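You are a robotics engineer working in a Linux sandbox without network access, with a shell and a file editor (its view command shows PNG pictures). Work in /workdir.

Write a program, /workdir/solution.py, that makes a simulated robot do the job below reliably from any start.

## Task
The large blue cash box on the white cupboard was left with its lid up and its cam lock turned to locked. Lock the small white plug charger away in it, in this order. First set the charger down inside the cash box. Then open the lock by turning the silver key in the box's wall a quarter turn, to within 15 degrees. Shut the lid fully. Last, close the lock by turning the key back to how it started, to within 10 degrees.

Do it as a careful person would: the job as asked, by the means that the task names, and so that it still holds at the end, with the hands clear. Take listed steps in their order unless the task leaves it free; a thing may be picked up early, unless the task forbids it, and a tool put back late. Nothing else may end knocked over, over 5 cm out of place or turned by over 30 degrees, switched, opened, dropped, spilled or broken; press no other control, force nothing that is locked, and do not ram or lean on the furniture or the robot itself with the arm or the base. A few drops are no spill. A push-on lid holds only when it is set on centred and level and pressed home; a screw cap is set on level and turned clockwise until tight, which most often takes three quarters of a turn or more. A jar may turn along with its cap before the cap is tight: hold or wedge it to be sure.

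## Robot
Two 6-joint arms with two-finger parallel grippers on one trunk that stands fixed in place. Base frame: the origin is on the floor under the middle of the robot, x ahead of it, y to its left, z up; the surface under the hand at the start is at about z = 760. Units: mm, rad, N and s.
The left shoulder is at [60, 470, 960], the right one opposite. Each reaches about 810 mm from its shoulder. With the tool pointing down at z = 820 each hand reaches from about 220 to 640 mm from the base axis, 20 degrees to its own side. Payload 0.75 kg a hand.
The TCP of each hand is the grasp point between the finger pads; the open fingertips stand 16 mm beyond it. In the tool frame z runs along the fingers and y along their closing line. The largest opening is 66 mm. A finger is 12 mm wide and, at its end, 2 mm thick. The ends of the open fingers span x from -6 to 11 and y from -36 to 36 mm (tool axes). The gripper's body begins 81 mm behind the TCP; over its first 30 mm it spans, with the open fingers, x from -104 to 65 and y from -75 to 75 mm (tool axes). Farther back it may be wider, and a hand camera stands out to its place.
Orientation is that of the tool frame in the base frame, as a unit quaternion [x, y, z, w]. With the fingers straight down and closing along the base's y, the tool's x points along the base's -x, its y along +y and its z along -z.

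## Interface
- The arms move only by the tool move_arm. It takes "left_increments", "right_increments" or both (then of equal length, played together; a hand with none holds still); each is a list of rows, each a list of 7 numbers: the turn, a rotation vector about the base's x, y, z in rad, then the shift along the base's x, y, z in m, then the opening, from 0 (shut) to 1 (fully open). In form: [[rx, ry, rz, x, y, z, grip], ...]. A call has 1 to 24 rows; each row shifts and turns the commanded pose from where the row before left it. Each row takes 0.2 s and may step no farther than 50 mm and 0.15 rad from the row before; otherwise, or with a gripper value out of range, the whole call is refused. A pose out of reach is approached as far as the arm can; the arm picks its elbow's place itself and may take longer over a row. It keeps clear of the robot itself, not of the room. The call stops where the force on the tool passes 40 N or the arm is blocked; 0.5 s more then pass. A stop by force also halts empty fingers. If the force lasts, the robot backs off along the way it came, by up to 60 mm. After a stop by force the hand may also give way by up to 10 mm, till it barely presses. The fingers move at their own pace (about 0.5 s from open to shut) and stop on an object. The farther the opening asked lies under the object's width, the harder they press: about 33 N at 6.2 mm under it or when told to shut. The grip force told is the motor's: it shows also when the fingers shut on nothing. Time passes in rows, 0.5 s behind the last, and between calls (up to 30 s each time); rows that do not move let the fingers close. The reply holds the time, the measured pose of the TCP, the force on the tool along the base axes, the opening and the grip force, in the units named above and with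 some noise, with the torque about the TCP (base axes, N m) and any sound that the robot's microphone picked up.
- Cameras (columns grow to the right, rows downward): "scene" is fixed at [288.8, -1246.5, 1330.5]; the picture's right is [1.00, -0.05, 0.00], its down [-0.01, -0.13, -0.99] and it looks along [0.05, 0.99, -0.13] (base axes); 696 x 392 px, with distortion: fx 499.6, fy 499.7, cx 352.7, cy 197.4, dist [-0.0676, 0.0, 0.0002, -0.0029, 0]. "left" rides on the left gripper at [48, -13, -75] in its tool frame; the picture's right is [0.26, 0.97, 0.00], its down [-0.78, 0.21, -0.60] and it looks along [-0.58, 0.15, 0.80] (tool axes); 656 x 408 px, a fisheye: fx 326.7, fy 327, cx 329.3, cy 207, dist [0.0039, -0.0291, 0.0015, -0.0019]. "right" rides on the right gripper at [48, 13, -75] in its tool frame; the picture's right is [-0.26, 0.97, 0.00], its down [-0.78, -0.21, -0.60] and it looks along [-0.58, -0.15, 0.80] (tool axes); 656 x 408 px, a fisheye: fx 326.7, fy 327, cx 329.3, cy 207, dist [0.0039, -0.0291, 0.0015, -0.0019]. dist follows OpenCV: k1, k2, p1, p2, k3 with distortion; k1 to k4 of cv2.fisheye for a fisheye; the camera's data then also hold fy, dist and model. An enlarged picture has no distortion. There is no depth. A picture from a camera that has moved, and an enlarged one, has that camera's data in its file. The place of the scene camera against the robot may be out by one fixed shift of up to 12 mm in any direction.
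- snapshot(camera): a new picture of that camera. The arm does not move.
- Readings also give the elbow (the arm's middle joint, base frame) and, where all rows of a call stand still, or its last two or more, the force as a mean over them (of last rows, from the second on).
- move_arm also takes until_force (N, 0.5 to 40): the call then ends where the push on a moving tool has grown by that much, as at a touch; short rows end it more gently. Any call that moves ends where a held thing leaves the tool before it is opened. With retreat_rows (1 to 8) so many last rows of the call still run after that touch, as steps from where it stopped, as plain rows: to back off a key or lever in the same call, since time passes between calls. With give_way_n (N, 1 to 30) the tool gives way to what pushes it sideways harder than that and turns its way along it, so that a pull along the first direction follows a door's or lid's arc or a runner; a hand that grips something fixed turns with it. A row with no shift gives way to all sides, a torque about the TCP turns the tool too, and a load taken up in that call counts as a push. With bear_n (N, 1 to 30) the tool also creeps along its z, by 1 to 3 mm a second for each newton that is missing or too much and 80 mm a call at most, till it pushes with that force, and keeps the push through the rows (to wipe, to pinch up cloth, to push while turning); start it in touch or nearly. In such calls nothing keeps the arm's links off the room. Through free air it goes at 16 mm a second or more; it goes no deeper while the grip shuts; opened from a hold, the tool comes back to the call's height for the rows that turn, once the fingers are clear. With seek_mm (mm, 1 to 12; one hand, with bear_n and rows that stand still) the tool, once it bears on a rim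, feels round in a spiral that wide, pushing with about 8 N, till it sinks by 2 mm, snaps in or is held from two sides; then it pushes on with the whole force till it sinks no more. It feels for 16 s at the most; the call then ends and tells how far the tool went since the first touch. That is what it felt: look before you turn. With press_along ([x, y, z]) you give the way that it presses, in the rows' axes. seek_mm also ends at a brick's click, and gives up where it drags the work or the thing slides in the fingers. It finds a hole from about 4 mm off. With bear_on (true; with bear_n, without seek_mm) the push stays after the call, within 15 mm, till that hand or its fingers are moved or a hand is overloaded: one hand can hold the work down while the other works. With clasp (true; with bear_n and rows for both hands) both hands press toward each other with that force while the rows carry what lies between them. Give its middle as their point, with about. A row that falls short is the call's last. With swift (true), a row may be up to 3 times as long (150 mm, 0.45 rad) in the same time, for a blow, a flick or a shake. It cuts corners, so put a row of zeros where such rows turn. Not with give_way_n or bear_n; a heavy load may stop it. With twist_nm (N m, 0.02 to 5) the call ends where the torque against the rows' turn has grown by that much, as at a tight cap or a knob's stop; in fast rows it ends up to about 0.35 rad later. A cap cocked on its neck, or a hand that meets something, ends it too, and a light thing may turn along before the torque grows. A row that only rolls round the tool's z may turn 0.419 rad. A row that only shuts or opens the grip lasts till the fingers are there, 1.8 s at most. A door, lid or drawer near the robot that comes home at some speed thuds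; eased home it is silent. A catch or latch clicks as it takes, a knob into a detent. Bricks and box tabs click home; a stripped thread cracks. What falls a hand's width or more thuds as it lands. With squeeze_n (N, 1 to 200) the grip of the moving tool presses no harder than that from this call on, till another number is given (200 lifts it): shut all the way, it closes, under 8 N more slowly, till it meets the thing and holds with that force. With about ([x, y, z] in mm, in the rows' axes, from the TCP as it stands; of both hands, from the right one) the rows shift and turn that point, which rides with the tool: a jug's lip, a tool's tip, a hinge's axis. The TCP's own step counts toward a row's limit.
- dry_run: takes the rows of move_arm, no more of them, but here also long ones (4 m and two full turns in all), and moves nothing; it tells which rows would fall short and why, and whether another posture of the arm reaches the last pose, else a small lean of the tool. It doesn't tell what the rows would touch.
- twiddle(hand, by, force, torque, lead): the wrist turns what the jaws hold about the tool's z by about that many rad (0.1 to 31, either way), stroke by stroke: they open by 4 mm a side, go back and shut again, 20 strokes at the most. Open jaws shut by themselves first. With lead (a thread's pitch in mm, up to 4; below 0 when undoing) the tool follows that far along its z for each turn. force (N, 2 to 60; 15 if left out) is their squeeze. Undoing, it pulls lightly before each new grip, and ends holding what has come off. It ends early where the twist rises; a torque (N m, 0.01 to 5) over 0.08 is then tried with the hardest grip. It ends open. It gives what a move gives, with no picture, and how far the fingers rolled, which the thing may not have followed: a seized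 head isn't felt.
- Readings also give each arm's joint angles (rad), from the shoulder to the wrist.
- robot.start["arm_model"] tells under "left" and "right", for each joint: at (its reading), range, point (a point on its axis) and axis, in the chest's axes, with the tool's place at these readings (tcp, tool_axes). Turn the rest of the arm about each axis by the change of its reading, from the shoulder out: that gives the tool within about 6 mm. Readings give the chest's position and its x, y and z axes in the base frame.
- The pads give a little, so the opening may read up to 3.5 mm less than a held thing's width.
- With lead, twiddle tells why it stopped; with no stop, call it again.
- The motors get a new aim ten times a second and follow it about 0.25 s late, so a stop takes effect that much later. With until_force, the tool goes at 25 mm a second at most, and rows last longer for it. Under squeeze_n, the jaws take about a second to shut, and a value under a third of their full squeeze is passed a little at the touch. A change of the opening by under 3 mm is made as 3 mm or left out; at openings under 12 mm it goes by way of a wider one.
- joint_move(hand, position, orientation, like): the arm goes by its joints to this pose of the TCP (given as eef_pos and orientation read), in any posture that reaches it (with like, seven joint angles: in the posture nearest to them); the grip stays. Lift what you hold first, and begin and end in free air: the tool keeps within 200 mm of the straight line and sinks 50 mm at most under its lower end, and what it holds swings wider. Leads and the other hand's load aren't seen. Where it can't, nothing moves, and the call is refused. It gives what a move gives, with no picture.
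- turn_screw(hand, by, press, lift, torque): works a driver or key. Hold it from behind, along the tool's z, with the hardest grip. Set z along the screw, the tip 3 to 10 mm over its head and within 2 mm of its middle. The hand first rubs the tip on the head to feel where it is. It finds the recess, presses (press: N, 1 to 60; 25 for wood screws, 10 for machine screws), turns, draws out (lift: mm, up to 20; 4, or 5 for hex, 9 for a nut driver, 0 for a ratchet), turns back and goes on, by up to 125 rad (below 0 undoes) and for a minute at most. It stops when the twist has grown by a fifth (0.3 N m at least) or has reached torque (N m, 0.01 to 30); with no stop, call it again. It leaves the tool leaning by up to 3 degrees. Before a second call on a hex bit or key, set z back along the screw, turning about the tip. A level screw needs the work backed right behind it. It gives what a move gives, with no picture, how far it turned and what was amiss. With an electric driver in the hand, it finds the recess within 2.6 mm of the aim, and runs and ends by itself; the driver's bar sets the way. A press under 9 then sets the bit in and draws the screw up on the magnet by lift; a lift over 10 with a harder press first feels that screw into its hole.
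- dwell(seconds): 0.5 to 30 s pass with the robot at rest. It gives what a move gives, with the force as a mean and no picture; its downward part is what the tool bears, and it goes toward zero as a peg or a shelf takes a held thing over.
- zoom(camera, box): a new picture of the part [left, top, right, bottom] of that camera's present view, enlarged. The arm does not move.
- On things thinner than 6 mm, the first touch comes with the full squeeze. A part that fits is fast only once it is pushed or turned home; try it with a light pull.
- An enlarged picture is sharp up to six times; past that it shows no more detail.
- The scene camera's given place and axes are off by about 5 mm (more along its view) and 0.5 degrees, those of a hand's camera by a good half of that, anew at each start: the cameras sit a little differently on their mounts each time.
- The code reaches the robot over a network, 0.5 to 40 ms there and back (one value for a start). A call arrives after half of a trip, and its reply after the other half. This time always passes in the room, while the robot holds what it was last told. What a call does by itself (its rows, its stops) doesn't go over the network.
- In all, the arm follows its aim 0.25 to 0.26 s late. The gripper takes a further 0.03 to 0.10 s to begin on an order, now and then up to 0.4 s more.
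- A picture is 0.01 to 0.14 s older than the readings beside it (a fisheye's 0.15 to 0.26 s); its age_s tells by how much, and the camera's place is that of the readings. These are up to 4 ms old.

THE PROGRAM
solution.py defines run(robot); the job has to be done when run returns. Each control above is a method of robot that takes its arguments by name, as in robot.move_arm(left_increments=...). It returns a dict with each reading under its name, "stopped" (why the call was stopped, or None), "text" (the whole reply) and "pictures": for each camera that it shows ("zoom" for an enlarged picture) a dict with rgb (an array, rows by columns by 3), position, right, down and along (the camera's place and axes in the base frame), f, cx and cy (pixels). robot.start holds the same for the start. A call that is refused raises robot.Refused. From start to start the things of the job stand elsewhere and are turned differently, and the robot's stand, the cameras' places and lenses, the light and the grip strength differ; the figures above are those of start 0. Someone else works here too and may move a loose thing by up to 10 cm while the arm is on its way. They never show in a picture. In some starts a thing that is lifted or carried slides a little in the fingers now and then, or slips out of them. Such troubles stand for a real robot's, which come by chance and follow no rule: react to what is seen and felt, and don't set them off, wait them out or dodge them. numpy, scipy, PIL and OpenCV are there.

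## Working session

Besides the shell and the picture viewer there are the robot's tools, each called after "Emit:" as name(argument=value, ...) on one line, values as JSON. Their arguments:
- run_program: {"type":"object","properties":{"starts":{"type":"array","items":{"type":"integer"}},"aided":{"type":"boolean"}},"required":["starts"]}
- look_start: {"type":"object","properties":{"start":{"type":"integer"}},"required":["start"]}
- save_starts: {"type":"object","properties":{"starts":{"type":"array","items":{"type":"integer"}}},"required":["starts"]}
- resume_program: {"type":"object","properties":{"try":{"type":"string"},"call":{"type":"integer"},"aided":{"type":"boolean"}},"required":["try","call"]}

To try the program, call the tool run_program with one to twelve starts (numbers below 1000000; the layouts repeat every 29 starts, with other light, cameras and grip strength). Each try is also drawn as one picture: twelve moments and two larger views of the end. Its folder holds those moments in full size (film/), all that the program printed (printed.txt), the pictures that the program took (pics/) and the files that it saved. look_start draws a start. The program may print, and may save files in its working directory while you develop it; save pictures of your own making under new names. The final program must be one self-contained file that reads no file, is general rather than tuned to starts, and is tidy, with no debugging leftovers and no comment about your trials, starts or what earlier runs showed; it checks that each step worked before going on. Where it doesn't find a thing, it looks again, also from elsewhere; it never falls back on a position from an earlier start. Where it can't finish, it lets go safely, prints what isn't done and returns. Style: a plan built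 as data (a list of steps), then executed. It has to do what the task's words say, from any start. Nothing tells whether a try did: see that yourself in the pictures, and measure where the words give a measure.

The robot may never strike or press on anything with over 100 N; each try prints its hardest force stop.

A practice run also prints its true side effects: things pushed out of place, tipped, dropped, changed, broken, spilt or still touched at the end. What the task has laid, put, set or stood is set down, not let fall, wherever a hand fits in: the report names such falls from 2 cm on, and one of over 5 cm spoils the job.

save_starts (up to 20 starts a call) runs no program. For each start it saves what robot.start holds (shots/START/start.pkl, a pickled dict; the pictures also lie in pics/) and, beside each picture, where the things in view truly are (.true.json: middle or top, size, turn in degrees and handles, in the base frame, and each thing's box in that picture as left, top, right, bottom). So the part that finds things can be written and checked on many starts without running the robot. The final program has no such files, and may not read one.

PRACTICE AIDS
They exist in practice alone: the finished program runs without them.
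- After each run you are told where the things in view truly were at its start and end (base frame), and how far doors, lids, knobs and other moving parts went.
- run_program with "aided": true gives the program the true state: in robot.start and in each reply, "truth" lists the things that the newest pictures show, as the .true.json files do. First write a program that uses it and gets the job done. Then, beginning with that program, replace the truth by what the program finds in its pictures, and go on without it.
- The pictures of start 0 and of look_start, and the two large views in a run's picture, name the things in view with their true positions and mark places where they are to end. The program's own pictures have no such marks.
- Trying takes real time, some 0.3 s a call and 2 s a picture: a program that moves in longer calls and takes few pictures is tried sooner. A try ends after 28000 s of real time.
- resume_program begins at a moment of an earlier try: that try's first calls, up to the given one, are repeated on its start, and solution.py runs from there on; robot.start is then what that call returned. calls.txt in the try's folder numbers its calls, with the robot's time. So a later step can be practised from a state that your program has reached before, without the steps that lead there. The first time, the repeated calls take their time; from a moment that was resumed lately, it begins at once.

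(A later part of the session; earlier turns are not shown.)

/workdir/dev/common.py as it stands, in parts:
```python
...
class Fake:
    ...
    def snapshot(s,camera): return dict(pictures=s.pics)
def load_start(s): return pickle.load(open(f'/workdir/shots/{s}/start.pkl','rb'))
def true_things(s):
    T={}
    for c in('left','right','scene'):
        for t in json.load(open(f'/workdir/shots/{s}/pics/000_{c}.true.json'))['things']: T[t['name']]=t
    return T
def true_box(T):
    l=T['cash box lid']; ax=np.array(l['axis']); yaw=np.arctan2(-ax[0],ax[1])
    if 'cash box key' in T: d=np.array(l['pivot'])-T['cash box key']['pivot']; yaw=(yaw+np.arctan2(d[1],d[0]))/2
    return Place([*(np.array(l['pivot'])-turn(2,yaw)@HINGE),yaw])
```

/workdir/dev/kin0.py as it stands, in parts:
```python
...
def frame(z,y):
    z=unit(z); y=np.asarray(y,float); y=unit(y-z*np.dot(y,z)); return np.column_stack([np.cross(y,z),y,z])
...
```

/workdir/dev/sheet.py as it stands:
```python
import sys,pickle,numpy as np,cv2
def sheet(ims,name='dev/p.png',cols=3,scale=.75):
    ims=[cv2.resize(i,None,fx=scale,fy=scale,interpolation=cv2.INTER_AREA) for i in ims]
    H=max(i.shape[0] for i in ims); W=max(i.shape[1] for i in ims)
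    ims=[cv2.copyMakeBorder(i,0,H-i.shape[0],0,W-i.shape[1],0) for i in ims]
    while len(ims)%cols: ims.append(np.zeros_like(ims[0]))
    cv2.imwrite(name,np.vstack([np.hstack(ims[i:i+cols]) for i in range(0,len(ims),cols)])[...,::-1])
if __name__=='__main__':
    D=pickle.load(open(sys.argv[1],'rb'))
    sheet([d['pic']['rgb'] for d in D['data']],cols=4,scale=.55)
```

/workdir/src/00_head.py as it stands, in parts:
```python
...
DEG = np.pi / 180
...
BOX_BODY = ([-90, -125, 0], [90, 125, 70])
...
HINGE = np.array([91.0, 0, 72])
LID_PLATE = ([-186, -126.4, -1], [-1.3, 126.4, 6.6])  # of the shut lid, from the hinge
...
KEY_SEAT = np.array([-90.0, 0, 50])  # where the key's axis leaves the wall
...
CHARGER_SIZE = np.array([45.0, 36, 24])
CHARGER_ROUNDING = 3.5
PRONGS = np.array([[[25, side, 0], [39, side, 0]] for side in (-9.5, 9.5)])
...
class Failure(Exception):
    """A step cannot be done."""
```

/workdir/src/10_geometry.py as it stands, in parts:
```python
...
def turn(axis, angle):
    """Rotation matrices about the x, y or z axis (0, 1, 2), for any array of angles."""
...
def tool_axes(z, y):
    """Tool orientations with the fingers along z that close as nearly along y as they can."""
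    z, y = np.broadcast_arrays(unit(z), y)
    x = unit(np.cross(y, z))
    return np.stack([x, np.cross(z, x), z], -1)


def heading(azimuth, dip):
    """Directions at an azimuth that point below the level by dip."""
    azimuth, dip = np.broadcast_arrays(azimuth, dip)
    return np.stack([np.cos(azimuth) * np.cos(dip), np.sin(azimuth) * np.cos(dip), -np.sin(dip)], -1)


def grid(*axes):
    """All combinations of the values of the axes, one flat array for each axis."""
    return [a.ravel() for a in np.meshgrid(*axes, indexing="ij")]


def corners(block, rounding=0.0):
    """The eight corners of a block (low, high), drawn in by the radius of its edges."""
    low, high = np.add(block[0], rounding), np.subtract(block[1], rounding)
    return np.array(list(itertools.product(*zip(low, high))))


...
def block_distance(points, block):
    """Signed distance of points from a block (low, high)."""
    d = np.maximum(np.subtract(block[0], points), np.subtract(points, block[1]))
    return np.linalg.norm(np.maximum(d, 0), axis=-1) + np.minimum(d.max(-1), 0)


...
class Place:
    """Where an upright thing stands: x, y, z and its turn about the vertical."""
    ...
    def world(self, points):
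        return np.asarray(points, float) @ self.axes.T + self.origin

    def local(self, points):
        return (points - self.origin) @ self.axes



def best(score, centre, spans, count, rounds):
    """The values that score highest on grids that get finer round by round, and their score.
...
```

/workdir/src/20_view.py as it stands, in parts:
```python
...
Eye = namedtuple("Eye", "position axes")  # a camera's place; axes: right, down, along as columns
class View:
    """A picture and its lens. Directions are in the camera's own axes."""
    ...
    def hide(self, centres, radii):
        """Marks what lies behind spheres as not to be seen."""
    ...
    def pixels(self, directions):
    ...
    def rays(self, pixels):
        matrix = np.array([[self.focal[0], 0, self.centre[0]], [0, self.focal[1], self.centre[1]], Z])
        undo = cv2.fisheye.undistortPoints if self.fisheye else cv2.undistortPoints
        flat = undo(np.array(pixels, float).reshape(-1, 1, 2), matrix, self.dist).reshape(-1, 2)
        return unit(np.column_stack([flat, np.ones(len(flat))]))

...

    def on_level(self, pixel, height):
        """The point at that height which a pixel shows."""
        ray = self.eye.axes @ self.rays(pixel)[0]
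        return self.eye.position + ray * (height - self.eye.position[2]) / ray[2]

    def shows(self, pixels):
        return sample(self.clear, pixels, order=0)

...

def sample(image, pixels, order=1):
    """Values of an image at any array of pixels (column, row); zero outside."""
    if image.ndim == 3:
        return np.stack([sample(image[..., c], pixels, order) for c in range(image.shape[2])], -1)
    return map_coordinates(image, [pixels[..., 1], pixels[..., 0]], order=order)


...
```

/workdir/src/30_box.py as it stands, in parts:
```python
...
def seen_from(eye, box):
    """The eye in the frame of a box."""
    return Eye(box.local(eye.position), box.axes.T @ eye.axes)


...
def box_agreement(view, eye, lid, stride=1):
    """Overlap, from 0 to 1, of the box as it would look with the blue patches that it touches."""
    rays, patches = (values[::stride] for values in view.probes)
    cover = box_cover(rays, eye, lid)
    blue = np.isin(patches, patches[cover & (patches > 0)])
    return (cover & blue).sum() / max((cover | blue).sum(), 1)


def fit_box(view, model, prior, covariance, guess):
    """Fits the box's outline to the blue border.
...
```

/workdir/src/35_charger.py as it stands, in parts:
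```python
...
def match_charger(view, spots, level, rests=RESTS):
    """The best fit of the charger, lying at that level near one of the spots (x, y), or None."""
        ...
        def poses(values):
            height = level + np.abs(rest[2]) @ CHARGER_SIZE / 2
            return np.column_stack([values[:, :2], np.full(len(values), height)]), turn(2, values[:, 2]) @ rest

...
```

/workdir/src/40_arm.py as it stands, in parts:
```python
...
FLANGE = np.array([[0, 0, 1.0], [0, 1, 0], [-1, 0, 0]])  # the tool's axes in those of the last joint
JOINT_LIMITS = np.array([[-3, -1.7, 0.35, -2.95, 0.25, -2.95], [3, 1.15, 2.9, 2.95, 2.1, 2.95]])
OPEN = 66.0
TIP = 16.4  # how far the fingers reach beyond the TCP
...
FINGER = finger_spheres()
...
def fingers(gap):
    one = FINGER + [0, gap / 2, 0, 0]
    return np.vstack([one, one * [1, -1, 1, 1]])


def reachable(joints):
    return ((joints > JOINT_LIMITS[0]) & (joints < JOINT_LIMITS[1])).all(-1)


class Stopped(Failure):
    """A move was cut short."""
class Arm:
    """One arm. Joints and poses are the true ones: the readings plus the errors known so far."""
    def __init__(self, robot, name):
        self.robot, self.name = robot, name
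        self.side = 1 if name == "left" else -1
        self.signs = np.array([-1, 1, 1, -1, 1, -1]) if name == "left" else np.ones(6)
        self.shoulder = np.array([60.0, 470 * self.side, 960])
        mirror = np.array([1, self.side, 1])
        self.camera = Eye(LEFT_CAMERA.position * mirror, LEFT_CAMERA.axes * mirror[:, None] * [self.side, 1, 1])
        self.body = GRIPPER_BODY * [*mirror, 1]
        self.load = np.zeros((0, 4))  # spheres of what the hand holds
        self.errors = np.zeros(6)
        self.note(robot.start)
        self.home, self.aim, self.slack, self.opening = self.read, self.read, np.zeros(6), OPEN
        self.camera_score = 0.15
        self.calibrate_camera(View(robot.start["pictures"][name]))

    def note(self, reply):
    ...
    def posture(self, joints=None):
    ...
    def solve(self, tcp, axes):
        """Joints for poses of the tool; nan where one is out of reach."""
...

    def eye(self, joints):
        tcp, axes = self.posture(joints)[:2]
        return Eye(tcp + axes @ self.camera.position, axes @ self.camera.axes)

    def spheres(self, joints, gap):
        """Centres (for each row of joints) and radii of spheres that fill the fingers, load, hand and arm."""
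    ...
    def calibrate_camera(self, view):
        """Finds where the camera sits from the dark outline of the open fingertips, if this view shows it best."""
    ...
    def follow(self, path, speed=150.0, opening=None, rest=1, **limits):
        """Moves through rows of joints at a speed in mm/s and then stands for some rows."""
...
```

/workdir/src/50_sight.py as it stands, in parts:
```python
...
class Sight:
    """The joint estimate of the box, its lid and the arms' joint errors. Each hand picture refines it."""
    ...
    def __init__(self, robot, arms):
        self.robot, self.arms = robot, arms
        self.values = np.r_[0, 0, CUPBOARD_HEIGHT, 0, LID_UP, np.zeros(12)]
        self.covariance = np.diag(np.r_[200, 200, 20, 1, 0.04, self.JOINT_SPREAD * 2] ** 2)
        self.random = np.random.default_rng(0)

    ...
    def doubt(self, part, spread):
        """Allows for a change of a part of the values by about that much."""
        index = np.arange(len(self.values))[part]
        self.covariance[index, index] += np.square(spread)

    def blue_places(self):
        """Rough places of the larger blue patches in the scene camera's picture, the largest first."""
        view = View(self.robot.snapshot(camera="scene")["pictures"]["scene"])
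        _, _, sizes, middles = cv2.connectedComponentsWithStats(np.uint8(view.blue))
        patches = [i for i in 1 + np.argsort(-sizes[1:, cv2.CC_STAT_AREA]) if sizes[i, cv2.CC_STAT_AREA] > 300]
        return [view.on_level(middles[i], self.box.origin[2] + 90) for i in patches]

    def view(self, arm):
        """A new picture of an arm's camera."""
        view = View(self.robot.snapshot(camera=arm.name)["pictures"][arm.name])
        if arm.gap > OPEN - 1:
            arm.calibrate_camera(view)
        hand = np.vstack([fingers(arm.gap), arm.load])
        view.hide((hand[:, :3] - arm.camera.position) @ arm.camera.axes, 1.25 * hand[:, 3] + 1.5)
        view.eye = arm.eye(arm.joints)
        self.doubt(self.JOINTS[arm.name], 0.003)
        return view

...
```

View /workdir/dev/p.png

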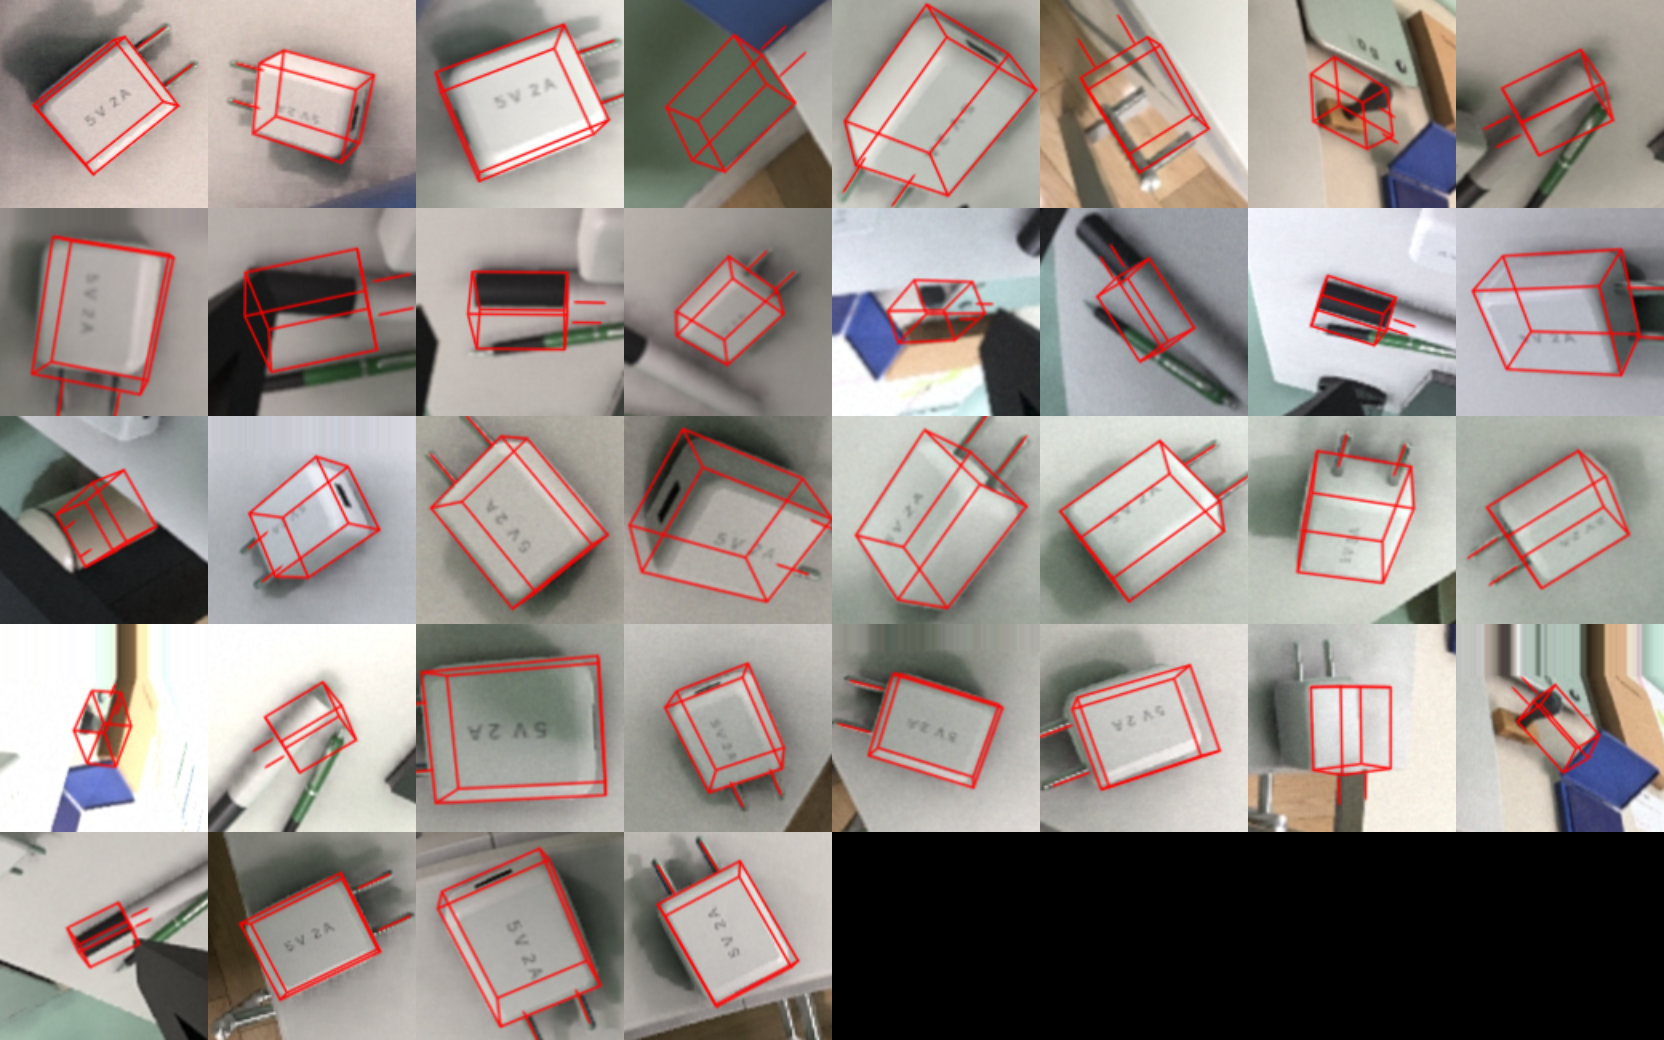

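```bash
cd /workdir; python3 - <<'E'
s=open('/workdir/src/40_arm.py').read()
s=s.replace('''def reachable(joints):
    return ((joints > JOINT_LIMITS[0]) & (joints < JOINT_LIMITS[1])).all(-1)


''','')
s=s.replace("JOINT_LIMITS = np.array([[-3, -1.7, 0.35, -2.95, 0.25, -2.95], [3, 1.15, 2.9, 2.95, 2.1, 2.95]])","JOINT_LIMITS = np.array([[-3, -1.75, 0.28, -3, 0.2, -3], [3, 1.19, 3, 3, 2.15, 3]])")
s=s.replace('''    def eye(self, joints):
        tcp, axes = self.posture(joints)[:2]
        return Eye(tcp + axes @ self.camera.position, axes @ self.camera.axes)
''','''    def leeway(self, joints):
        """How far joints are from their limits; negative where they are out of reach."""
        read = joints - self.errors
        return np.nan_to_num(np.minimum(read - JOINT_LIMITS[0], JOINT_LIMITS[1] - read), nan=-1)

    def eye(self, joints):
        tcp, axes = self.posture(joints)[:2]
        return Eye(tcp + axes @ self.camera.position, axes @ self.camera.axes)

    def mask(self, view):
        """Hides the fingers and what they hold in a view of this hand's camera."""
        hand = np.vstack([fingers(self.gap), self.load])
        view.hide((hand[:, :3] - self.camera.position) @ self.camera.axes, 1.25 * hand[:, 3] + 1.5)
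''')
s=s.replace('''        self.calibrate_camera(View(robot.start["pictures"][name]))
''','''        self.lens = View(robot.start["pictures"][name])  # tells what the camera sees past the open fingers
        self.calibrate_camera(self.lens)
        self.mask(self.lens)
''')
open('/workdir/src/40_arm.py','w').write(s)
s=open('/workdir/src/50_sight.py').read()
a=s.index('    def view(self, arm)')
s=s[:a]+'''    def eye(self, arm, values):
        return seen_from(arm.eye(arm.read + values[self.JOINTS[arm.name]]), Place(values[self.BOX]))

    def view(self, arm):
        """A new picture of an arm's camera, with its eye in the box's frame."""
        view = View(self.robot.snapshot(camera=arm.name)["pictures"][arm.name])
        if arm.gap > OPEN - 1:
            arm.calibrate_camera(view)
        arm.mask(view)
        view.eye = self.eye(arm, self.values)
        self.doubt(self.JOINTS[arm.name], 0.003)
        return view

    def match(self, arm, view, guesses):
        """Fits the box in a view from each guess of the values and adopts the best fit, if it is good."""
        fits = []
        for guess in guesses:
            fit = fit_box(view, lambda v: (self.eye(arm, v), v[self.LID][0]), self.values, self.covariance, guess)
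            change = fit.values - self.values
            if fit.support > 100 and fit.agreement > 0.88 and change @ np.linalg.solve(self.covariance, change) < 40:
                fits.append(fit)
                if fit.agreement > 0.95:
                    break
        if fits:
            self.values, self.covariance = max(fits, key=lambda f: f.agreement)[:2]
            for each in self.arms:
                each.errors = self.values[self.JOINTS[each.name]]
            view.eye = self.eye(arm, self.values)
        view.matched = bool(fits)
        return view

    def look(self, arm):
        """Takes a picture and refines the estimate if the box is seen where it can be."""
        view = self.view(arm)
        others = self.random.multivariate_normal(self.values, self.covariance, 6)
        return self.match(arm, view, [self.values, *others])

    def search(self, arm):
        """Takes a picture and looks for the box, turned any way, about its largest blue patch."""
        view, guesses, eye, height = self.view(arm), [], arm.eye(arm.joints), self.box.origin[2]
        for pixel in view.blue_patches()[:1]:
            self.values[:2] = view.on_level(pixel, height + 70, eye)[:2]
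            for yaw in np.arange(-180, 180, 15) * DEG:
                def overlap(spots, _):
                    eyes = (seen_from(eye, Place([*spot, height, yaw])) for spot in spots)
                    return np.array([box_agreement(view, each, self.lid, 6) for each in eyes])

                spot, score = best(overlap, self.values[:2], [100, 100], 5, 3)
                guesses.append((score, *spot, height, yaw))
        return self.match(arm, view, [np.r_[g[1:], self.values[4:]] for g in sorted(guesses, reverse=True)[:8]])
'''
a=s.index('        _, _, sizes, middles'); b=s.index('    def eye(self, arm, values)')
s=s[:a]+'''        return [view.on_level(pixel, self.box.origin[2] + 70, view.eye) for pixel in view.blue_patches()]

'''+s[b:]
s=s.replace("[200, 200, 20, 1, 0.04,","[200, 200, 20, 2, 0.04,").replace("np.r_[200, 200, 20, 1, 0.04,","np.r_[200, 200, 20, 2, 0.04,")
open('/workdir/src/50_sight.py','w').write(s)
s=open('/workdir/src/20_view.py').read()
s=s.replace('''    def on_level(self, pixel, height):''','''    def on_level(self, pixel, height, eye):''').replace('''        ray = self.eye.axes @ self.rays(pixel)[0]
        return self.eye.position + ray * (height - self.eye.position[2]) / ray[2]''','''        ray = eye.axes @ self.rays(pixel)[0]
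        return eye.position + ray * (height - eye.position[2]) / ray[2]''')
s=s.replace('''

def sample(image''','''
    def blue_patches(self):
        """The middle pixels of the larger blue patches, the largest first."""
        _, _, sizes, middles = cv2.connectedComponentsWithStats(np.uint8(self.blue))
        areas = sizes[:, cv2.CC_STAT_AREA]
        return [middles[i] for i in np.argsort(-areas) if i and areas[i] > 300]


def sample(image''')
open('/workdir/src/20_view.py','w').write(s)
E
cat > src/60_room.py <<'E'


# ---------------------------------------------------------------- keeping clear

BOX_HOLLOW = ([-87, -122, 3], [87, 122, 1000])
LOCK = ([-123, -13, 37], [-70, 13, 68])  # all that the key and its cam can fill
KEEPER = ([-184, -12, -22], [-158, 12, 0])  # under the shut lid, from the hinge
SIDE_LIMIT = 640.0  # the arms stay this near the robot's middle, as the room beyond is not looked at

# Tool poses in the box's frame to be passed in turn; with a leading axis, many to choose from.
Poses = namedtuple("Poses", "tcp axes")
Stroke = namedtuple("Stroke", "cost index arm poses")


class Room:
    """Knows what stands in the way, chooses among strokes and finds routes."""

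    def __init__(self, sight):
        self.sight = sight
        self.charger = None  # where it was last seen lying
        self.random = np.random.default_rng(0)

    def joints(self, arm, poses):
        box = self.sight.box
        return arm.solve(box.world(poses.tcp), box.axes @ poses.axes)

    def pose(self, arm):
        box, (tcp, axes) = self.sight.box, arm.posture()[:2]
        return Poses(box.local(tcp), box.axes.T @ axes)

    def clearance(self, arm, joints, gap, touching=None, lid=None):
        """The least distance of the arm from all things, for rows of joints.

        touching names the things that the fingers are meant to come near, and by how much.
        """
        centres, radii = arm.spheres(joints, gap)
        points = self.sight.box.local(centres)
        on_lid = (points - HINGE) @ turn(1, self.sight.lid if lid is None else lid)
        distances = {
            "top": points[..., 2],
            "box": np.maximum(block_distance(points, BOX_BODY), -block_distance(points, BOX_HOLLOW)),
            "lock": block_distance(points, LOCK),
            "lid": block_distance(on_lid, LID_PLATE),
            "keeper": block_distance(on_lid, KEEPER),
            "side": SIDE_LIMIT - np.abs(centres[..., 1])}
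        if self.charger is not None:
            distances["charger"] = block_distance((points - self.charger.centre) @ self.charger.axes, CHARGER_BULK)
        for name, allowance in (touching or {}).items():
            if name in distances:
                distances[name][:, :2 * len(FINGER) + len(arm.load)] += allowance
        from_shoulder = np.linalg.norm(centres[:, :-16] - arm.shoulder, axis=-1).min(1) - 130
        return np.minimum((np.min(list(distances.values()), 0) - radii).min(1), from_shoulder)

    def choose(self, arm, poses, costs, gap, touching=None, lid=None, least=6.0, roomy=30.0):
        """The best of many strokes by their cost, ease and clearance, or None if none can be made."""
        joints = self.joints(arm, poses)
        leeway = arm.leeway(joints).min(1)
        smooth = (np.abs(np.diff(joints, axis=1)) < 0.7).all((1, 2))
        costs = (costs + 2 * np.exp(-leeway / 0.12).sum(1)
                 + 0.03 * np.abs(joints[:, 0] - arm.joints).sum(1))
        order = np.flatnonzero(smooth & (leeway > 0.04).all(1))
        order, chosen = order[np.argsort(costs[order])], None
        for first in range(0, len(order), 100):
            some = order[first:first + 100]
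            if chosen and costs[some[0]] > chosen.cost:
                break
            lids = None if lid is None else np.tile(lid, len(some))
            room = self.clearance(arm, joints[some].reshape(-1, 6), gap, touching, lids).reshape(len(some), -1).min(1)
            totals = np.where(room > least, costs[some] + 2 * np.maximum(1 - room / roomy, 0) ** 2, np.inf)
            if totals.min() < (chosen.cost if chosen else np.inf):
                i = some[totals.argmin()]
                chosen = Stroke(totals.min(), i, arm, Poses(poses.tcp[i], poses.axes[i]))
        return chosen

    def route(self, arm, goal, gap):
        """Rows of joints that lead clear of everything to the goal, by the shortest way found."""
        here = arm.joints
        ends = self.clearance(arm, [here, goal], gap)

        def free(way):
            joints = np.vstack([np.linspace(a, b, 4 + int(np.abs(b - a).max() / 0.05))
                                for a, b in zip(way, way[1:])])
            tcp = arm.posture(joints).tcp
            needed = np.min(ends - 2 + 0.25 * np.linalg.norm(tcp[:, None] - tcp[[0, -1]], axis=2), 1)
            return (self.clearance(arm, joints, gap) > np.minimum(needed, 35)).all()

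        if free([here, goal]):
            return [goal]
        for count, spread in ((1, 0.15), (2, 0.2), (2, 0.4)):
            shares = np.sort(self.random.random((400, count, 1)), axis=1)
            stray = self.random.normal([0, -1, -0.5, 0, 0, 0], [1, 1, 1, 2, 1, 2], (400, count, 6))
            vias = here + shares * (goal - here) + spread * stray
            vias = vias[(arm.leeway(vias) > 0.05).all((1, 2))]
            vias = vias[(self.clearance(arm, vias.reshape(-1, 6), gap).reshape(-1, count) > 35).all(1)]
            for way in sorted((np.vstack([here, via, goal]) for via in vias), key=length)[:100]:
                if free(way):
                    return way[1:]
        raise Failure(f"no clear way was found for the {arm.name} arm")


def length(way):
    return np.linalg.norm(np.diff(way, axis=0) * [1, 1, 1, 0.4, 0.4, 0.2], axis=1).sum()
E
cat > src/70_strokes.py <<'E'


# ---------------------------------------------------------------- the strokes to choose from

HOLD = np.array([3.0, 0, 10])  # where the charger's middle is held, in the tool's frame
PINCH = np.array([0.0, 0, TIP - 5.5])  # the middle of the fingers' overlap with the key's bow
BOW_GRIP = KEY_SEAT - 27.5 * X
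KEY_GAP, CHARGER_GAP = 26.0, 56.0
FINGER_SLOPE = 29 * DEG  # of a finger's back against its pad
LID_OVERLAP = 17.0


def placed(axes, point, at):
    """Tool poses with these axes that put a point of the tool's frame at a place."""
    return Poses(at - (axes @ np.asarray(point, float)[..., None])[..., 0], axes)


def approached(poses, way, distances):
    """Strokes that come to single poses from distances along a way."""
    tcp = poses.tcp[:, None] + np.array(distances)[:, None] * np.broadcast_to(way, poses.tcp.shape)[:, None]
    return Poses(tcp, np.repeat(poses.axes[:, None], len(distances), 1))


def viewpoints(arm, target, distance, dips, random):
    """Poses from which the hand's camera sees a target from above, a little over its fingertips."""
    count = 6000
    sight = heading(random.uniform(-np.pi, np.pi, count), random.uniform(*dips, count))
    camera = tool_axes(sight, random.normal(size=(count, 3))) @ turn(0, -17 * DEG)
    return placed(camera @ arm.camera.axes.T, arm.camera.position, target - distance * sight)


def share_seen(arm, poses, points):
    """The share of points that the hand's camera would see from each pose."""
    eyes = poses.tcp + poses.axes @ arm.camera.position
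    return arm.lens.shows(arm.lens.pixels((points - eyes[:, None]) @ poses.axes @ arm.camera.axes)).mean(1)


def grasps(centre, axes):
    """Strokes that straddle the lying charger across its narrower side, and their costs."""
    across = axes[:, 1 if abs(axes[2, 1]) < 0.5 else 2]
    lean, tilt, flip = grid(np.arange(-64, 65, 4) * DEG, np.arange(-20, 21, 5) * DEG, [1, -1])
    tool = tool_axes(-Z, flip[:, None] * across) @ turn(1, lean)
    tool = Rotation.from_rotvec(tilt[:, None] * np.cross(across, Z)).as_matrix() @ tool
    at = centre + np.maximum(30 * np.abs(np.sin(tilt)) - 6, 0)[:, None] * Z
    return approached(placed(tool, HOLD, at), -tool[..., 2], [75, 50, 25, 0]), (lean / 0.7) ** 2 + (tilt / 0.25) ** 2


def settings(held, centres, yaws, rise):
    """Strokes that lower the charger to centres; held is the tool's orientation over it at yaw zero."""
    return approached(placed(turn(2, yaws) @ held, HOLD, centres), Z, np.linspace(rise, 0, 6))


def key_turns(start, end):
    """Strokes that come up to the key's bow, turn it between two angles and leave it, and their costs.

    The tool points down a little, so that the gripper clears the cupboard when the bow lies level.
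    """
    swing, dip, flip = grid(np.arange(-40, 41, 4) * DEG, np.arange(10, 41, 2) * DEG, [1, -1])
    normals = turn(0, np.linspace(start, end, 7)) @ Y
    along = heading(swing, dip)
    tool = tool_axes(along[:, None], flip[:, None, None] * normals)
    tcp = placed(tool, PINCH, BOW_GRIP).tcp
    order, back = [0, 0, *range(7), 6, 6], np.array([50, 25, *[0] * 7, 25, 50])
    skew = np.abs(np.arcsin(along @ normals.T)).max(1)
    return Poses(tcp[:, order] - back[:, None] * along[:, None], tool[:, order]), (skew / 0.3) ** 2 + (swing / 0.5) ** 2


LID_GRIPS = [([-186, y, -1], 0) for y in (-105, -80, -55, 55, 80, 105)] + [
    ([x, side * 126.4, -1], -side * np.pi / 2) for x in (-160, -135) for side in (1, -1)]


def lid_closings(lid, random):
    """Strokes that fork the lid's edge, lower it along its arc and slip out from under it.

    Also gives their costs, the lid's angle at each pose and the opening of the fingers.
    """
    count, share = 6000, np.linspace(0, 1, 10)
    grip = random.integers(len(LID_GRIPS), size=count)
    edge, inward = (np.array(column)[grip, None] for column in zip(*LID_GRIPS))
    swing, dip, flip = random.uniform(-0.8, 0.8, (2, count, 1)), random.uniform([[[-0.8]], [[0.3]]], 0.6, (2, count, 1)), random.choice([1, -1], (count, 1, 1))
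    swings, dips = (ends[0] + share * (ends[1] - ends[0]) for ends in (swing, dip))
    gap = 50.0
    tool = tool_axes(heading(inward + swings, dips), flip * Z)
    under = (LID_OVERLAP + 8 * np.abs(np.sin(swings))) / np.cos(swings)
    depth = LID_OVERLAP - np.minimum(gap * np.sin(dips) * np.cos(swings), 0)
    tip = edge + depth[..., None] * heading(inward, 0) - (under * np.maximum(np.tan(dips), 0))[..., None] * Z
    tip[:, 0, 2] -= 12
    lower = [3.4, 0, TIP] - flip * gap / 2 * Y
    tcp = placed(tool, lower, tip).tcp
    angles = lid + share * (4 * DEG - lid)
    tcp, tool = HINGE + (turn(1, angles) @ tcp[..., None])[..., 0], turn(1, angles) @ tool
    out = -heading(inward + swings[:, -1:], dips[:, -1:] - FINGER_SLOPE)
    entry = tcp[:, :1] - np.array([60, 30])[:, None] * tool[:, :1, :, 2]
    leave = tcp[:, -1:] + np.array([25, 50])[:, None] * out
    order = [0, 0, *range(len(share)), -1, -1]
    costs = (swing ** 2).sum(0)[:, 0] * 1.5 + 2 * dip[0, :, 0] ** 2 + 4 * (dip[1, :, 0] - 0.45) ** 2
    return Poses(np.concatenate([entry, tcp, leave], 1), tool[:, order]), costs, np.r_[lid, lid, angles, 0, 0], gap
E
sed -i 's/^CHARGER_ROUNDING = 3.5/CHARGER_BULK = ([-22.5, -18, -12], [40, 18, 12])  # with the prongs\nCHARGER_ROUNDING = 3.5/' src/00_head.py
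cat > dev/t_plan.py <<'E'
exec(open('/workdir/dev/common.py').read())
def setup(s):
    r=Fake(load_start(s)); arms=[Arm(r,'left'),Arm(r,'right')]; S=Sight(r,arms); T=true_things(s); S.values[:4]=true_box(T).values
    R=Room(S); c=T.get('plug charger')
    ch=None
    if c: ch=Charger(S.box.local(np.array(c['centre'],float)),turn(2,c['yaw']*DEG-S.box.yaw),1); ch=ch._replace(centre=ch.centre*[1,1,0]+[0,0,12])
    return arms,S,R,ch
if __name__=='__main__':
  for s in range(29):
    arms,S,R,ch=setup(s); t=time.time(); out=[]
    P,c=key_turns(0,np.pi/2); sw,dp,fl=grid(np.arange(-40,41,4),np.arange(10,41,2),[1,-1])
    for a in arms:
        k=R.choose(a,P,c,KEY_GAP,{'lock':100,'box':10},least=7,roomy=14)
        out.append(f"{a.name[0]} {k.cost:.1f} sw{sw[k.index]} dip{dp[k.index]} f{fl[k.index]} q2 {R.joints(a,k.poses)[:,2].min():.2f} q4 {R.joints(a,k.poses)[:,4].min():.2f}" if k else a.name[0]+' none')
    P,c,lids,gap=lid_closings(S.lid,R.random)
    for a in arms:
        k=R.choose(a,P,c,gap,{'lid':100,'box':100},lids,least=10,roomy=25)
        if k:
            z0=k.poses.axes[0,:,2]@turn(1,S.lid); z1=k.poses.axes[-1,:,2]
            out.append(f"| {a.name[0]} {k.cost:.1f} at{k.poses.tcp[-3].round()} dips {-np.arcsin(z0[2])/DEG:.0f} {-np.arcsin(z1[2])/DEG:.0f} az {np.arctan2(z0[1],z0[0])/DEG:.0f} {np.arctan2(z1[1],z1[0])/DEG:.0f}")
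    print(s,S.box.origin[:2].round(),round(S.box.yaw/DEG),*out,round(time.time()-t,1))
E
python3 dev/t_plan.py
```

```text
0 [510. 228.] 2 l 1.9 sw0 dip22 f1 q2 2.33 q4 0.98 r 9.0 sw40 dip24 f1 q2 0.45 q4 0.57 | l 0.5 at[-64. 110. 101.] dips -15 32 az -73 -93 0.2
1 [550. 228.] 15 l 1.9 sw0 dip22 f1 q2 1.99 q4 1.12 r 4.6 sw28 dip26 f1 q2 0.59 q4 0.47 | l 0.3 at[-39. 113. 101.] dips -17 27 az -90 -89 0.2
2 [523. 259.] 75 l 5.3 sw-24 dip22 f1 q2 0.62 q4 1.77 r 2.4 sw0 dip22 f1 q2 0.81 q4 0.48 | l 0.6 at[-71. 114. 104.] dips -18 25 az -90 -87 0.2
3 [554. 149.] 1 l 1.9 sw0 dip22 f1 q2 1.98 q4 0.96 r 4.0 sw24 dip28 f-1 q2 0.76 q4 0.80 | l 0.3 at[-63. 115. 104.] dips -11 22 az -91 -95 | r 1.9 at[ -39. -116.  103.] dips -33 22 az 84 88 0.2
4 [560. 180.] 0 l 1.9 sw0 dip22 f1 q2 2.10 q4 0.90 r 5.7 sw32 dip28 f-1 q2 0.45 q4 0.71 | l 0.4 at[-63. 115. 104.] dips -11 22 az -91 -95 0.2
5 [485. 172.] -10 l 1.9 sw4 dip22 f1 q2 2.34 q4 0.95 r 6.8 sw40 dip30 f-1 q2 0.55 q4 0.87 | l 0.4 at[-40. 114. 101.] dips -10 25 az -91 -82 | r 0.3 at[ -39. -111.  100.] dips -2 28 az 89 102 0.3
6 [495. 267.] 71 l 3.6 sw-16 dip22 f1 q2 0.80 q4 1.82 r 2.3 sw8 dip22 f1 q2 0.92 q4 0.49 | l 0.5 at[-79.  52. 102.] dips -5 33 az -16 -11 0.2
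7 [549. 274.] 60 l 2.4 sw-8 dip22 f1 q2 0.90 q4 1.72 r 3.1 sw12 dip20 f1 q2 0.69 q4 0.38 | l 0.3 at[-80.  77. 104.] dips -8 30 az -18 -9 0.2
8 [626. 234.] 72 l 8.7 sw-36 dip22 f1 q2 0.52 q4 1.50 r none | l 0.8 at[-82. 104. 103.] dips -14 27 az -24 -24 0.2
9 [610. 204.] -67 l 3.1 sw0 dip28 f-1 q2 1.73 q4 1.01 r none | l 0.3 at[ -38. -114.  102.] dips -9 24 az 90 97 0.2
10 [513. 203.] -77 l 3.1 sw0 dip28 f-1 q2 1.92 q4 1.16 r none | l 0.2 at[ -38. -116.  103.] dips -1 20 az 87 95 | r 1.7 at[ -42. -117.  100.] dips 14 19 az 75 123 0.2
11 [525. 180.] -1 l 1.9 sw0 dip22 f1 q2 2.20 q4 0.95 r 4.9 sw32 dip28 f-1 q2 0.60 q4 0.78 | l 0.3 at[-40. 114. 101.] dips -10 25 az -91 -82 | r 1.5 at[ -64. -111.  102.] dips -28 30 az 90 92 0.2
12 [560. 257.] -26 l 2.5 sw16 dip22 f1 q2 2.50 q4 0.60 r none | l 1.3 at[-80.  84. 104.] dips -37 30 az -1 -9 0.2
13 [544. 215.] -79 l 3.1 sw0 dip28 f-1 q2 1.70 q4 1.25 r none | l 0.2 at[ -38. -116.  103.] dips -1 20 az 87 95 0.2
14 [519. 253.] 22 l 1.9 sw0 dip22 f1 q2 1.97 q4 1.26 r 4.2 sw24 dip26 f1 q2 0.67 q4 0.44 | l 0.4 at[-82.  76. 106.] dips -17 26 az -13 3 0.2
15 [544. 234.] 8 l 1.9 sw0 dip22 f1 q2 2.17 q4 1.00 r 8.5 sw36 dip22 f1 q2 0.44 q4 0.46 | l 0.5 at[-40. 116. 102.] dips -23 22 az -87 -83 0.2
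16 [543. 220.] -2 l 1.9 sw0 dip22 f1 q2 2.31 q4 0.85 r none | l 0.5 at[-39. 113. 101.] dips -17 27 az -90 -89 0.2
17 [560. 180.] 0 l 1.9 sw0 dip22 f1 q2 2.10 q4 0.90 r 5.7 sw32 dip28 f-1 q2 0.45 q4 0.71 | l 0.4 at[-63. 115. 104.] dips -11 22 az -91 -95 0.2
18 [548. 233.] 34 l 1.9 sw0 dip22 f1 q2 1.50 q4 1.44 r 3.6 sw8 dip28 f1 q2 0.80 q4 0.45 | l 0.2 at[-39. 111. 100.] dips -6 30 az -92 -89 0.2
19 [510. 232.] -9 l 2.0 sw4 dip22 f1 q2 2.48 q4 0.85 r none | l 0.7 at[-64. 110. 101.] dips -15 32 az -73 -93 | r 1.6 at[ -63. -117.  105.] dips -20 18 az 101 97 0.2
20 [582. 211.] -6 l 1.9 sw4 dip22 f1 q2 2.21 q4 0.78 r none | l 0.8 at[-40. 116. 102.] dips -23 22 az -87 -83 0.2
21 [547. 221.] 10 l 1.9 sw0 dip22 f1 q2 2.08 q4 1.05 r 5.5 sw32 dip26 f1 q2 0.55 q4 0.51 | l 0.3 at[-39. 113. 101.] dips -17 27 az -90 -89 0.2
22 [478. 275.] -17 l 2.3 sw12 dip22 f1 q2 2.69 q4 0.83 r none | l 0.7 at[-79. -84. 103.] dips -28 29 az -4 14 | r 0.9 at[ -39. -111.  100.] dips -2 28 az 89 102 0.2
23 [534. 196.] -34 l 2.5 sw16 dip22 f1 q2 2.49 q4 0.57 r none | l 1.3 at[-77. 109. 101.] dips -39 35 az 11 -12 | r 0.8 at[ -64. -108.   99.] dips 5 33 az 99 104 0.2
24 [510. 180.] 0 l 1.9 sw0 dip22 f1 q2 2.20 q4 1.00 r 4.5 sw32 dip28 f-1 q2 0.73 q4 0.75 | l 0.3 at[-39. 111. 100.] dips -6 30 az -92 -89 | r 1.3 at[ -64. -111.  102.] dips -28 30 az 90 92 0.3
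25 [500. 232.] 64 l 3.4 sw-16 dip22 f1 q2 0.82 q4 1.77 r 2.4 sw16 dip22 f1 q2 1.13 q4 0.51 | l 0.4 at[-79.  52. 102.] dips -5 33 az -16 -11 0.2
26 [510. 180.] 0 l 1.9 sw0 dip22 f1 q2 2.20 q4 1.00 r 4.5 sw32 dip28 f-1 q2 0.73 q4 0.75 | l 0.3 at[-39. 111. 100.] dips -6 30 az -92 -89 | r 1.3 at[ -64. -111.  102.] dips -28 30 az 90 92 0.2
27 [538. 188.] -4 l 1.9 sw0 dip22 f1 q2 2.24 q4 0.87 r 7.4 sw40 dip28 f-1 q2 0.49 q4 0.66 | l 0.4 at[-40. 114. 101.] dips -10 25 az -91 -82 | r 2.0 at[ -65. -115.  103.] dips -29 25 az 98 82 0.2
28 [602. 229.] 54 l 2.9 sw-12 dip22 f1 q2 0.74 q4 1.60 r 3.0 sw16 dip20 f1 q2 0.73 q4 0.43 | l 0.4 at[-63. 115. 104.] dips 10 21 az -84 -102 0.2
```

```bash
cd /workdir; sed -i 's/^BOX_HOLLOW = .*/BOX_HOLLOW = ([-87, -122, -1000], [87, 122, 1000])/' src/60_room.py
sed -i 's/^Poses = namedtuple("Poses", "tcp axes")/class Poses(namedtuple("Poses", "tcp axes")):\n    def at(self, index):\n        return Poses(self.tcp[index], self.axes[index])\n\n/; s/Poses(poses.tcp\[i\], poses.axes\[i\])/poses.at(i)/' src/60_room.py
cat > src/80_job.py <<'E'


# ---------------------------------------------------------------- the job

LOOKOUTS = [("left", [480, -20]), ("right", [480, -140]), ("right", [560, 0]), ("left", [430, 100]),
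            ("right", [580, -220])]
SPOTS = np.column_stack(grid(np.arange(330, 720, 5.0), np.arange(-330, 450, 5.0)))  # that a hand can reach
BOX_MARKS = np.vstack([corners(BOX_BODY), np.mean(corners(BOX_BODY)[BLOCK_EDGES], 1)])
BOX_FLOOR = 3.0
CHARGER_SPHERES = np.array([[x, y, 0, r] for x, side, r in ((-11, 6, 13), (11, 6, 13), (33, 9.5, 7))
                            for y in (-side, side)])
SURE = 0.55


def around(centre, reach):
    spots = np.column_stack(grid(*[np.arange(-reach, reach + 1, 5.0)] * 2))
    return centre[:2] + spots[np.linalg.norm(spots, axis=1) <= reach]


def cheapest(strokes, what):
    strokes = [stroke for stroke in strokes if stroke]
    if not strokes:
        raise Failure(f"no hand can {what}")
    return min(strokes, key=lambda stroke: stroke.cost)


class Job:
    def __init__(self, robot):
        self.arms = {name: Arm(robot, name) for name in ("left", "right")}
        self.sight = Sight(robot, list(self.arms.values()))
        self.room = Room(self.sight)
        self.random = np.random.default_rng(0)

    # moving and looking

    def slide(self, arm, poses, speed=60.0, **options):
        joints = self.room.joints(arm, poses)
        if (arm.leeway(joints) < -0.04).any():
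            raise Failure(f"the {arm.name} arm cannot reach that far")
        arm.follow(joints, speed, **options)

    def park(self, arm):
        if np.abs(arm.read - arm.home).max() > 0.1:
            arm.follow(self.room.route(arm, arm.home + arm.errors, OPEN), opening=OPEN)

    def travel(self, arm, pose, opening=None):
        for other in self.arms.values():
            if other is not arm:
                self.park(other)
        arm.follow(self.room.route(arm, self.room.joints(arm, pose), max(arm.gap, opening or 0)), opening=opening)

    def align(self, arm, pose, tolerance):
        """Looks at the box and corrects the hand's place until it is at the pose."""
        for _ in range(6):
            view = self.sight.look(arm)
            miss = np.linalg.norm(self.room.pose(arm).tcp - pose.tcp)
            if miss < tolerance and view.matched:
                return
            self.slide(arm, pose)
        if miss > 2 * tolerance or not view.matched:
            raise Failure(f"the {arm.name} hand could not be lined up with the box")

    def face(self, arm, target, distance, wanted, dips=(45 * DEG, 85 * DEG), least=50.0):
        """Brings a hand's camera to where it sees most of the wanted points and of the box."""
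        poses = viewpoints(arm, target, distance, dips, self.random)
        costs = 4 * (1 - share_seen(arm, poses, wanted)) + 3 * (1 - share_seen(arm, poses, BOX_MARKS))
        stroke = self.room.choose(arm, poses.at(np.s_[:, None]), costs, OPEN, least=least, roomy=least)
        self.travel(arm, cheapest([stroke], "be brought to look there").poses.at(0), OPEN)

    # the box

    def find_box(self):
        for place in self.sight.blue_places():
            arm = self.arms["left" if place[1] > 0 else "right"]
            self.sight.values[:2] = place[:2]
            tcp, axes = arm.posture(arm.home)[:2]
            arm.follow(arm.solve(tcp + 60 * Z, axes))
            self.face(arm, 70 * Z, 420, BOX_MARKS, least=120)
            if self.sight.search(arm).matched:
                return
        raise Failure("the cash box was not found")

    # the charger

    def on_top(self, spots):
        """Spots of the base frame as points on the cupboard in the box's frame."""
        return self.sight.box.local(np.column_stack([spots, np.full(len(spots), self.sight.box.origin[2])]))

    def find_charger(self):
        self.room.charger = None
        for name, spot in LOOKOUTS:
            arm, target = self.arms[name], self.on_top([spot])[0]
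            self.face(arm, target, 300, np.pad(around(target, 130)[::40], [(0, 0), (0, 1)]))
            view = self.sight.look(arm)
            spots = self.on_top(SPOTS)
            spots = spots[(block_distance(spots, BOX_BODY) > 10) & (np.linalg.norm(spots - target, axis=1) < 200)]
            found = match_charger(view, spots[:, :2], 0, RESTS[:1])
            if view.matched and found and found.score > SURE:
                self.room.charger = found
                return
        raise Failure("the charger was not found")

    # the key and the lid

    def turn_key(self, start, end, squeeze=15):
        poses, costs = key_turns(start, end)
        _, _, arm, poses = cheapest([self.room.choose(arm, poses, costs, KEY_GAP, {"lock": 100, "box": 10}, least=7, roomy=14)
                                     for arm in self.arms.values()], "turn the key")
        self.travel(arm, poses.at(0), KEY_GAP)
        self.align(arm, poses.at(0), 4)
        self.slide(arm, poses.at(1))
        self.align(arm, poses.at(1), 2)
        self.slide(arm, poses.at(2), 30)
        arm.grip(0, squeeze_n=squeeze)
        self.slide(arm, poses.at(np.s_[3:-2]), 120)
        arm.grip(KEY_GAP)
        self.slide(arm, poses.at(np.s_[-2:]))
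        self.sight.doubt(Sight.BOX, [3, 3, 0, 0.02])
        self.sight.doubt(Sight.LID, 0.01)
        return self.sight.look(arm)

    def shut_lid(self):
        poses, costs, angles, gap = lid_closings(self.sight.lid, self.random)
        _, _, arm, poses = cheapest([self.room.choose(arm, poses, costs, gap, {"lid": 100, "box": 100}, angles, least=10, roomy=25)
                                     for arm in self.arms.values()], "shut the lid")
        self.travel(arm, poses.at(0), gap)
        self.align(arm, poses.at(0), 4)
        self.slide(arm, poses.at(np.s_[1:3]))
        self.slide(arm, poses.at(np.s_[3:-4]))
        self.sight.values[Sight.LID] = angles[-5]
        self.sight.doubt(Sight.LID, 0.05)
        self.sight.look(arm)
        self.slide(arm, poses.at(np.s_[-4:-2]), 40)
        self.slide(arm, poses.at(np.s_[-2:]), 25)
        self.sight.values[Sight.LID] = 0
        self.sight.doubt(Sight.LID, 0.03)
        self.sight.doubt(Sight.BOX, [5, 5, 0, 0.03])
        return self.sight.look(arm)
E
cat > dev/hook.py <<'E'


# ================================================================ development harness
import pickle, time, traceback
class Tap:
    def __init__(s,robot):
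        s.r=robot; s.start=robot.start; s.Refused=robot.Refused; s.T={}; s.log=[]; s.n=0; s.last=robot.start; s.eat(robot.start)
    def eat(s,rep):
        for t in rep.get('truth') or []: s.T[t['name']]=t
    def move_arm(s,**k):
        rep=s.r.move_arm(**k); s.n+=1; s.last=rep; s.eat(rep)
        if rep['stopped']: print('  STOP call',s.n,rep['stopped'])
        if 'ound' in rep['text'] or 'icro' in rep['text']: print('  call',s.n,[l for l in rep['text'].split('\n') if 'ound' in l or 'icro' in l])
        return rep
    def snapshot(s,camera):
        rep=s.r.snapshot(camera=camera); s.n+=1; s.eat(rep); s.pic=rep['pictures'][camera]; return rep
    def __getattr__(s,k): return getattr(s.r,k)
    def box(s):
        if 'cash box lid' not in s.T or 'cash box key' not in s.T: return None
        l=np.array(s.T['cash box lid']['pivot']); d=l-s.T['cash box key']['pivot']; yaw=np.arctan2(d[1],d[0])
        return Place([*(l-turn(2,yaw)@HINGE),yaw])
    def state(s):
        b=s.box()
        if b is None: return ''
        return f"[true box {b.origin[:2].round()} {b.yaw/DEG:.1f} lid {s.T['cash box lid']['now']} key {s.T['cash box key']['now']}]"
def tapped(robot,verbose=True):
    np.set_printoptions(linewidth=200,suppress=True,precision=1)
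    tap=Tap(robot); old=Sight.match
    def match(self,arm,view,guesses):
        before=self.box.local(arm.posture().tcp); v=old(self,arm,view,guesses); after=self.box.local(arm.posture().tcp); tb=tap.box()
        tap.log.append(dict(n=tap.n,tag=getattr(tap,'tag',''),hand=arm.name,pic=tap.pic,eye=tuple(v.eye),clear=np.packbits(v.clear),matched=v.matched,T=dict(tap.T),tb=None if tb is None else tb.values,values=self.values.copy(),cov=self.covariance.copy(),read=arm.read,gap=arm.gap,camera=tuple(arm.camera)))
        if verbose: print(f"  look {tap.n} {arm.name[0]} {'ok' if v.matched else 'NO'} tcp {after} jump {np.linalg.norm(after-before):.1f} lid {self.lid/DEG:.1f}",tap.state())
        return v
    Sight.match=match
    return tap
def save(tap): pickle.dump(tap.log,open('log.pkl','wb'))
E
cat > dev/x1.py <<'E'
def run(robot):
    tap=tapped(robot); job=Job(tap); tap.snapshot('scene')
    try:
        tap.tag='box'; job.find_box()
        tap.tag='survey'
        for name, spot in LOOKOUTS[:3]:
            arm, target = job.arms[name], job.on_top([spot])[0]
            job.face(arm, target, 300, np.pad(around(target, 130)[::40], [(0, 0), (0, 1)])); job.sight.look(arm)
        c=tap.T['plug charger']; tb=tap.box(); ax=turn(2,c['yaw']*DEG-tb.yaw); job.room.charger=Charger(tb.local(np.array(c['centre'])),ax,1)
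        og=Arm.grip
        def grip(self,o,**k):
            og(self,o,**k); tap.snapshot(self.name); print('  grip',o,self.gap,tap.last[self.name+'_finger_force'],job.room.pose(self).tcp,tap.state())
        Arm.grip=grip
        tap.tag='key1'; job.turn_key(0,88*DEG)
        tap.tag='lid'; job.shut_lid()
        tap.tag='key2'; job.turn_key(88*DEG,0)
        for a in job.arms.values(): job.park(a)
    except Failure as e: print('FAIL',e)
    save(tap)
E
cat > dev/build.sh <<'E'
#!/bin/bash
cd /workdir; cat src/*.py > solution.py
if [ -n "$1" ]; then cat dev/hook.py dev/$1.py >> solution.py; fi
python3 -c "import ast;ast.parse(open('solution.py').read())"; wc -l solution.py
E
chmod +x dev/build.sh; dev/build.sh x1
```

```text
1057 solution.py
```

Emit:
run_program(starts=[0], aided=true)

```text
start 0: the program ran to its end; ended at 2 s after 3 calls; force stops 0; side effects: none; picture: runs/011_start0/film.png
truly, at the start (base frame, mm): plug charger middle [504.0, 48.0, 907.0], turned -38.0 degrees; cash box key middle [411.0, 225.0, 948.0], turned to 0.0 degrees (shut 0.0, open 90.0); cash box lid middle [595.0, 231.0, 1060.0], turned to 85.0 degrees (shut 0.0, open 105.0); cash box middle [509.0, 228.0, 930.0], turned -88.0 degrees
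truly, at the end (base frame, mm): plug charger middle [504.0, 48.0, 907.0], turned -38.0 degrees; cash box key middle [411.0, 225.0, 948.0], turned to 0.0 degrees (shut 0.0, open 90.0); cash box lid middle [595.0, 231.0, 1060.0], turned to 85.0 degrees (shut 0.0, open 105.0); cash box middle [509.0, 228.0, 930.0], turned -88.0 degrees
truly, parts that move: cash box key turns from 0 (shut) to 90 (open) degrees: 0 at the start, 0 to 0 on the way, 0 at the end; cash box lid turns from 0 (shut) to 105 (open) degrees: 85 at the start, 85 to 85 on the way, 85 at the end
FAIL no hand can be brought to look there
```

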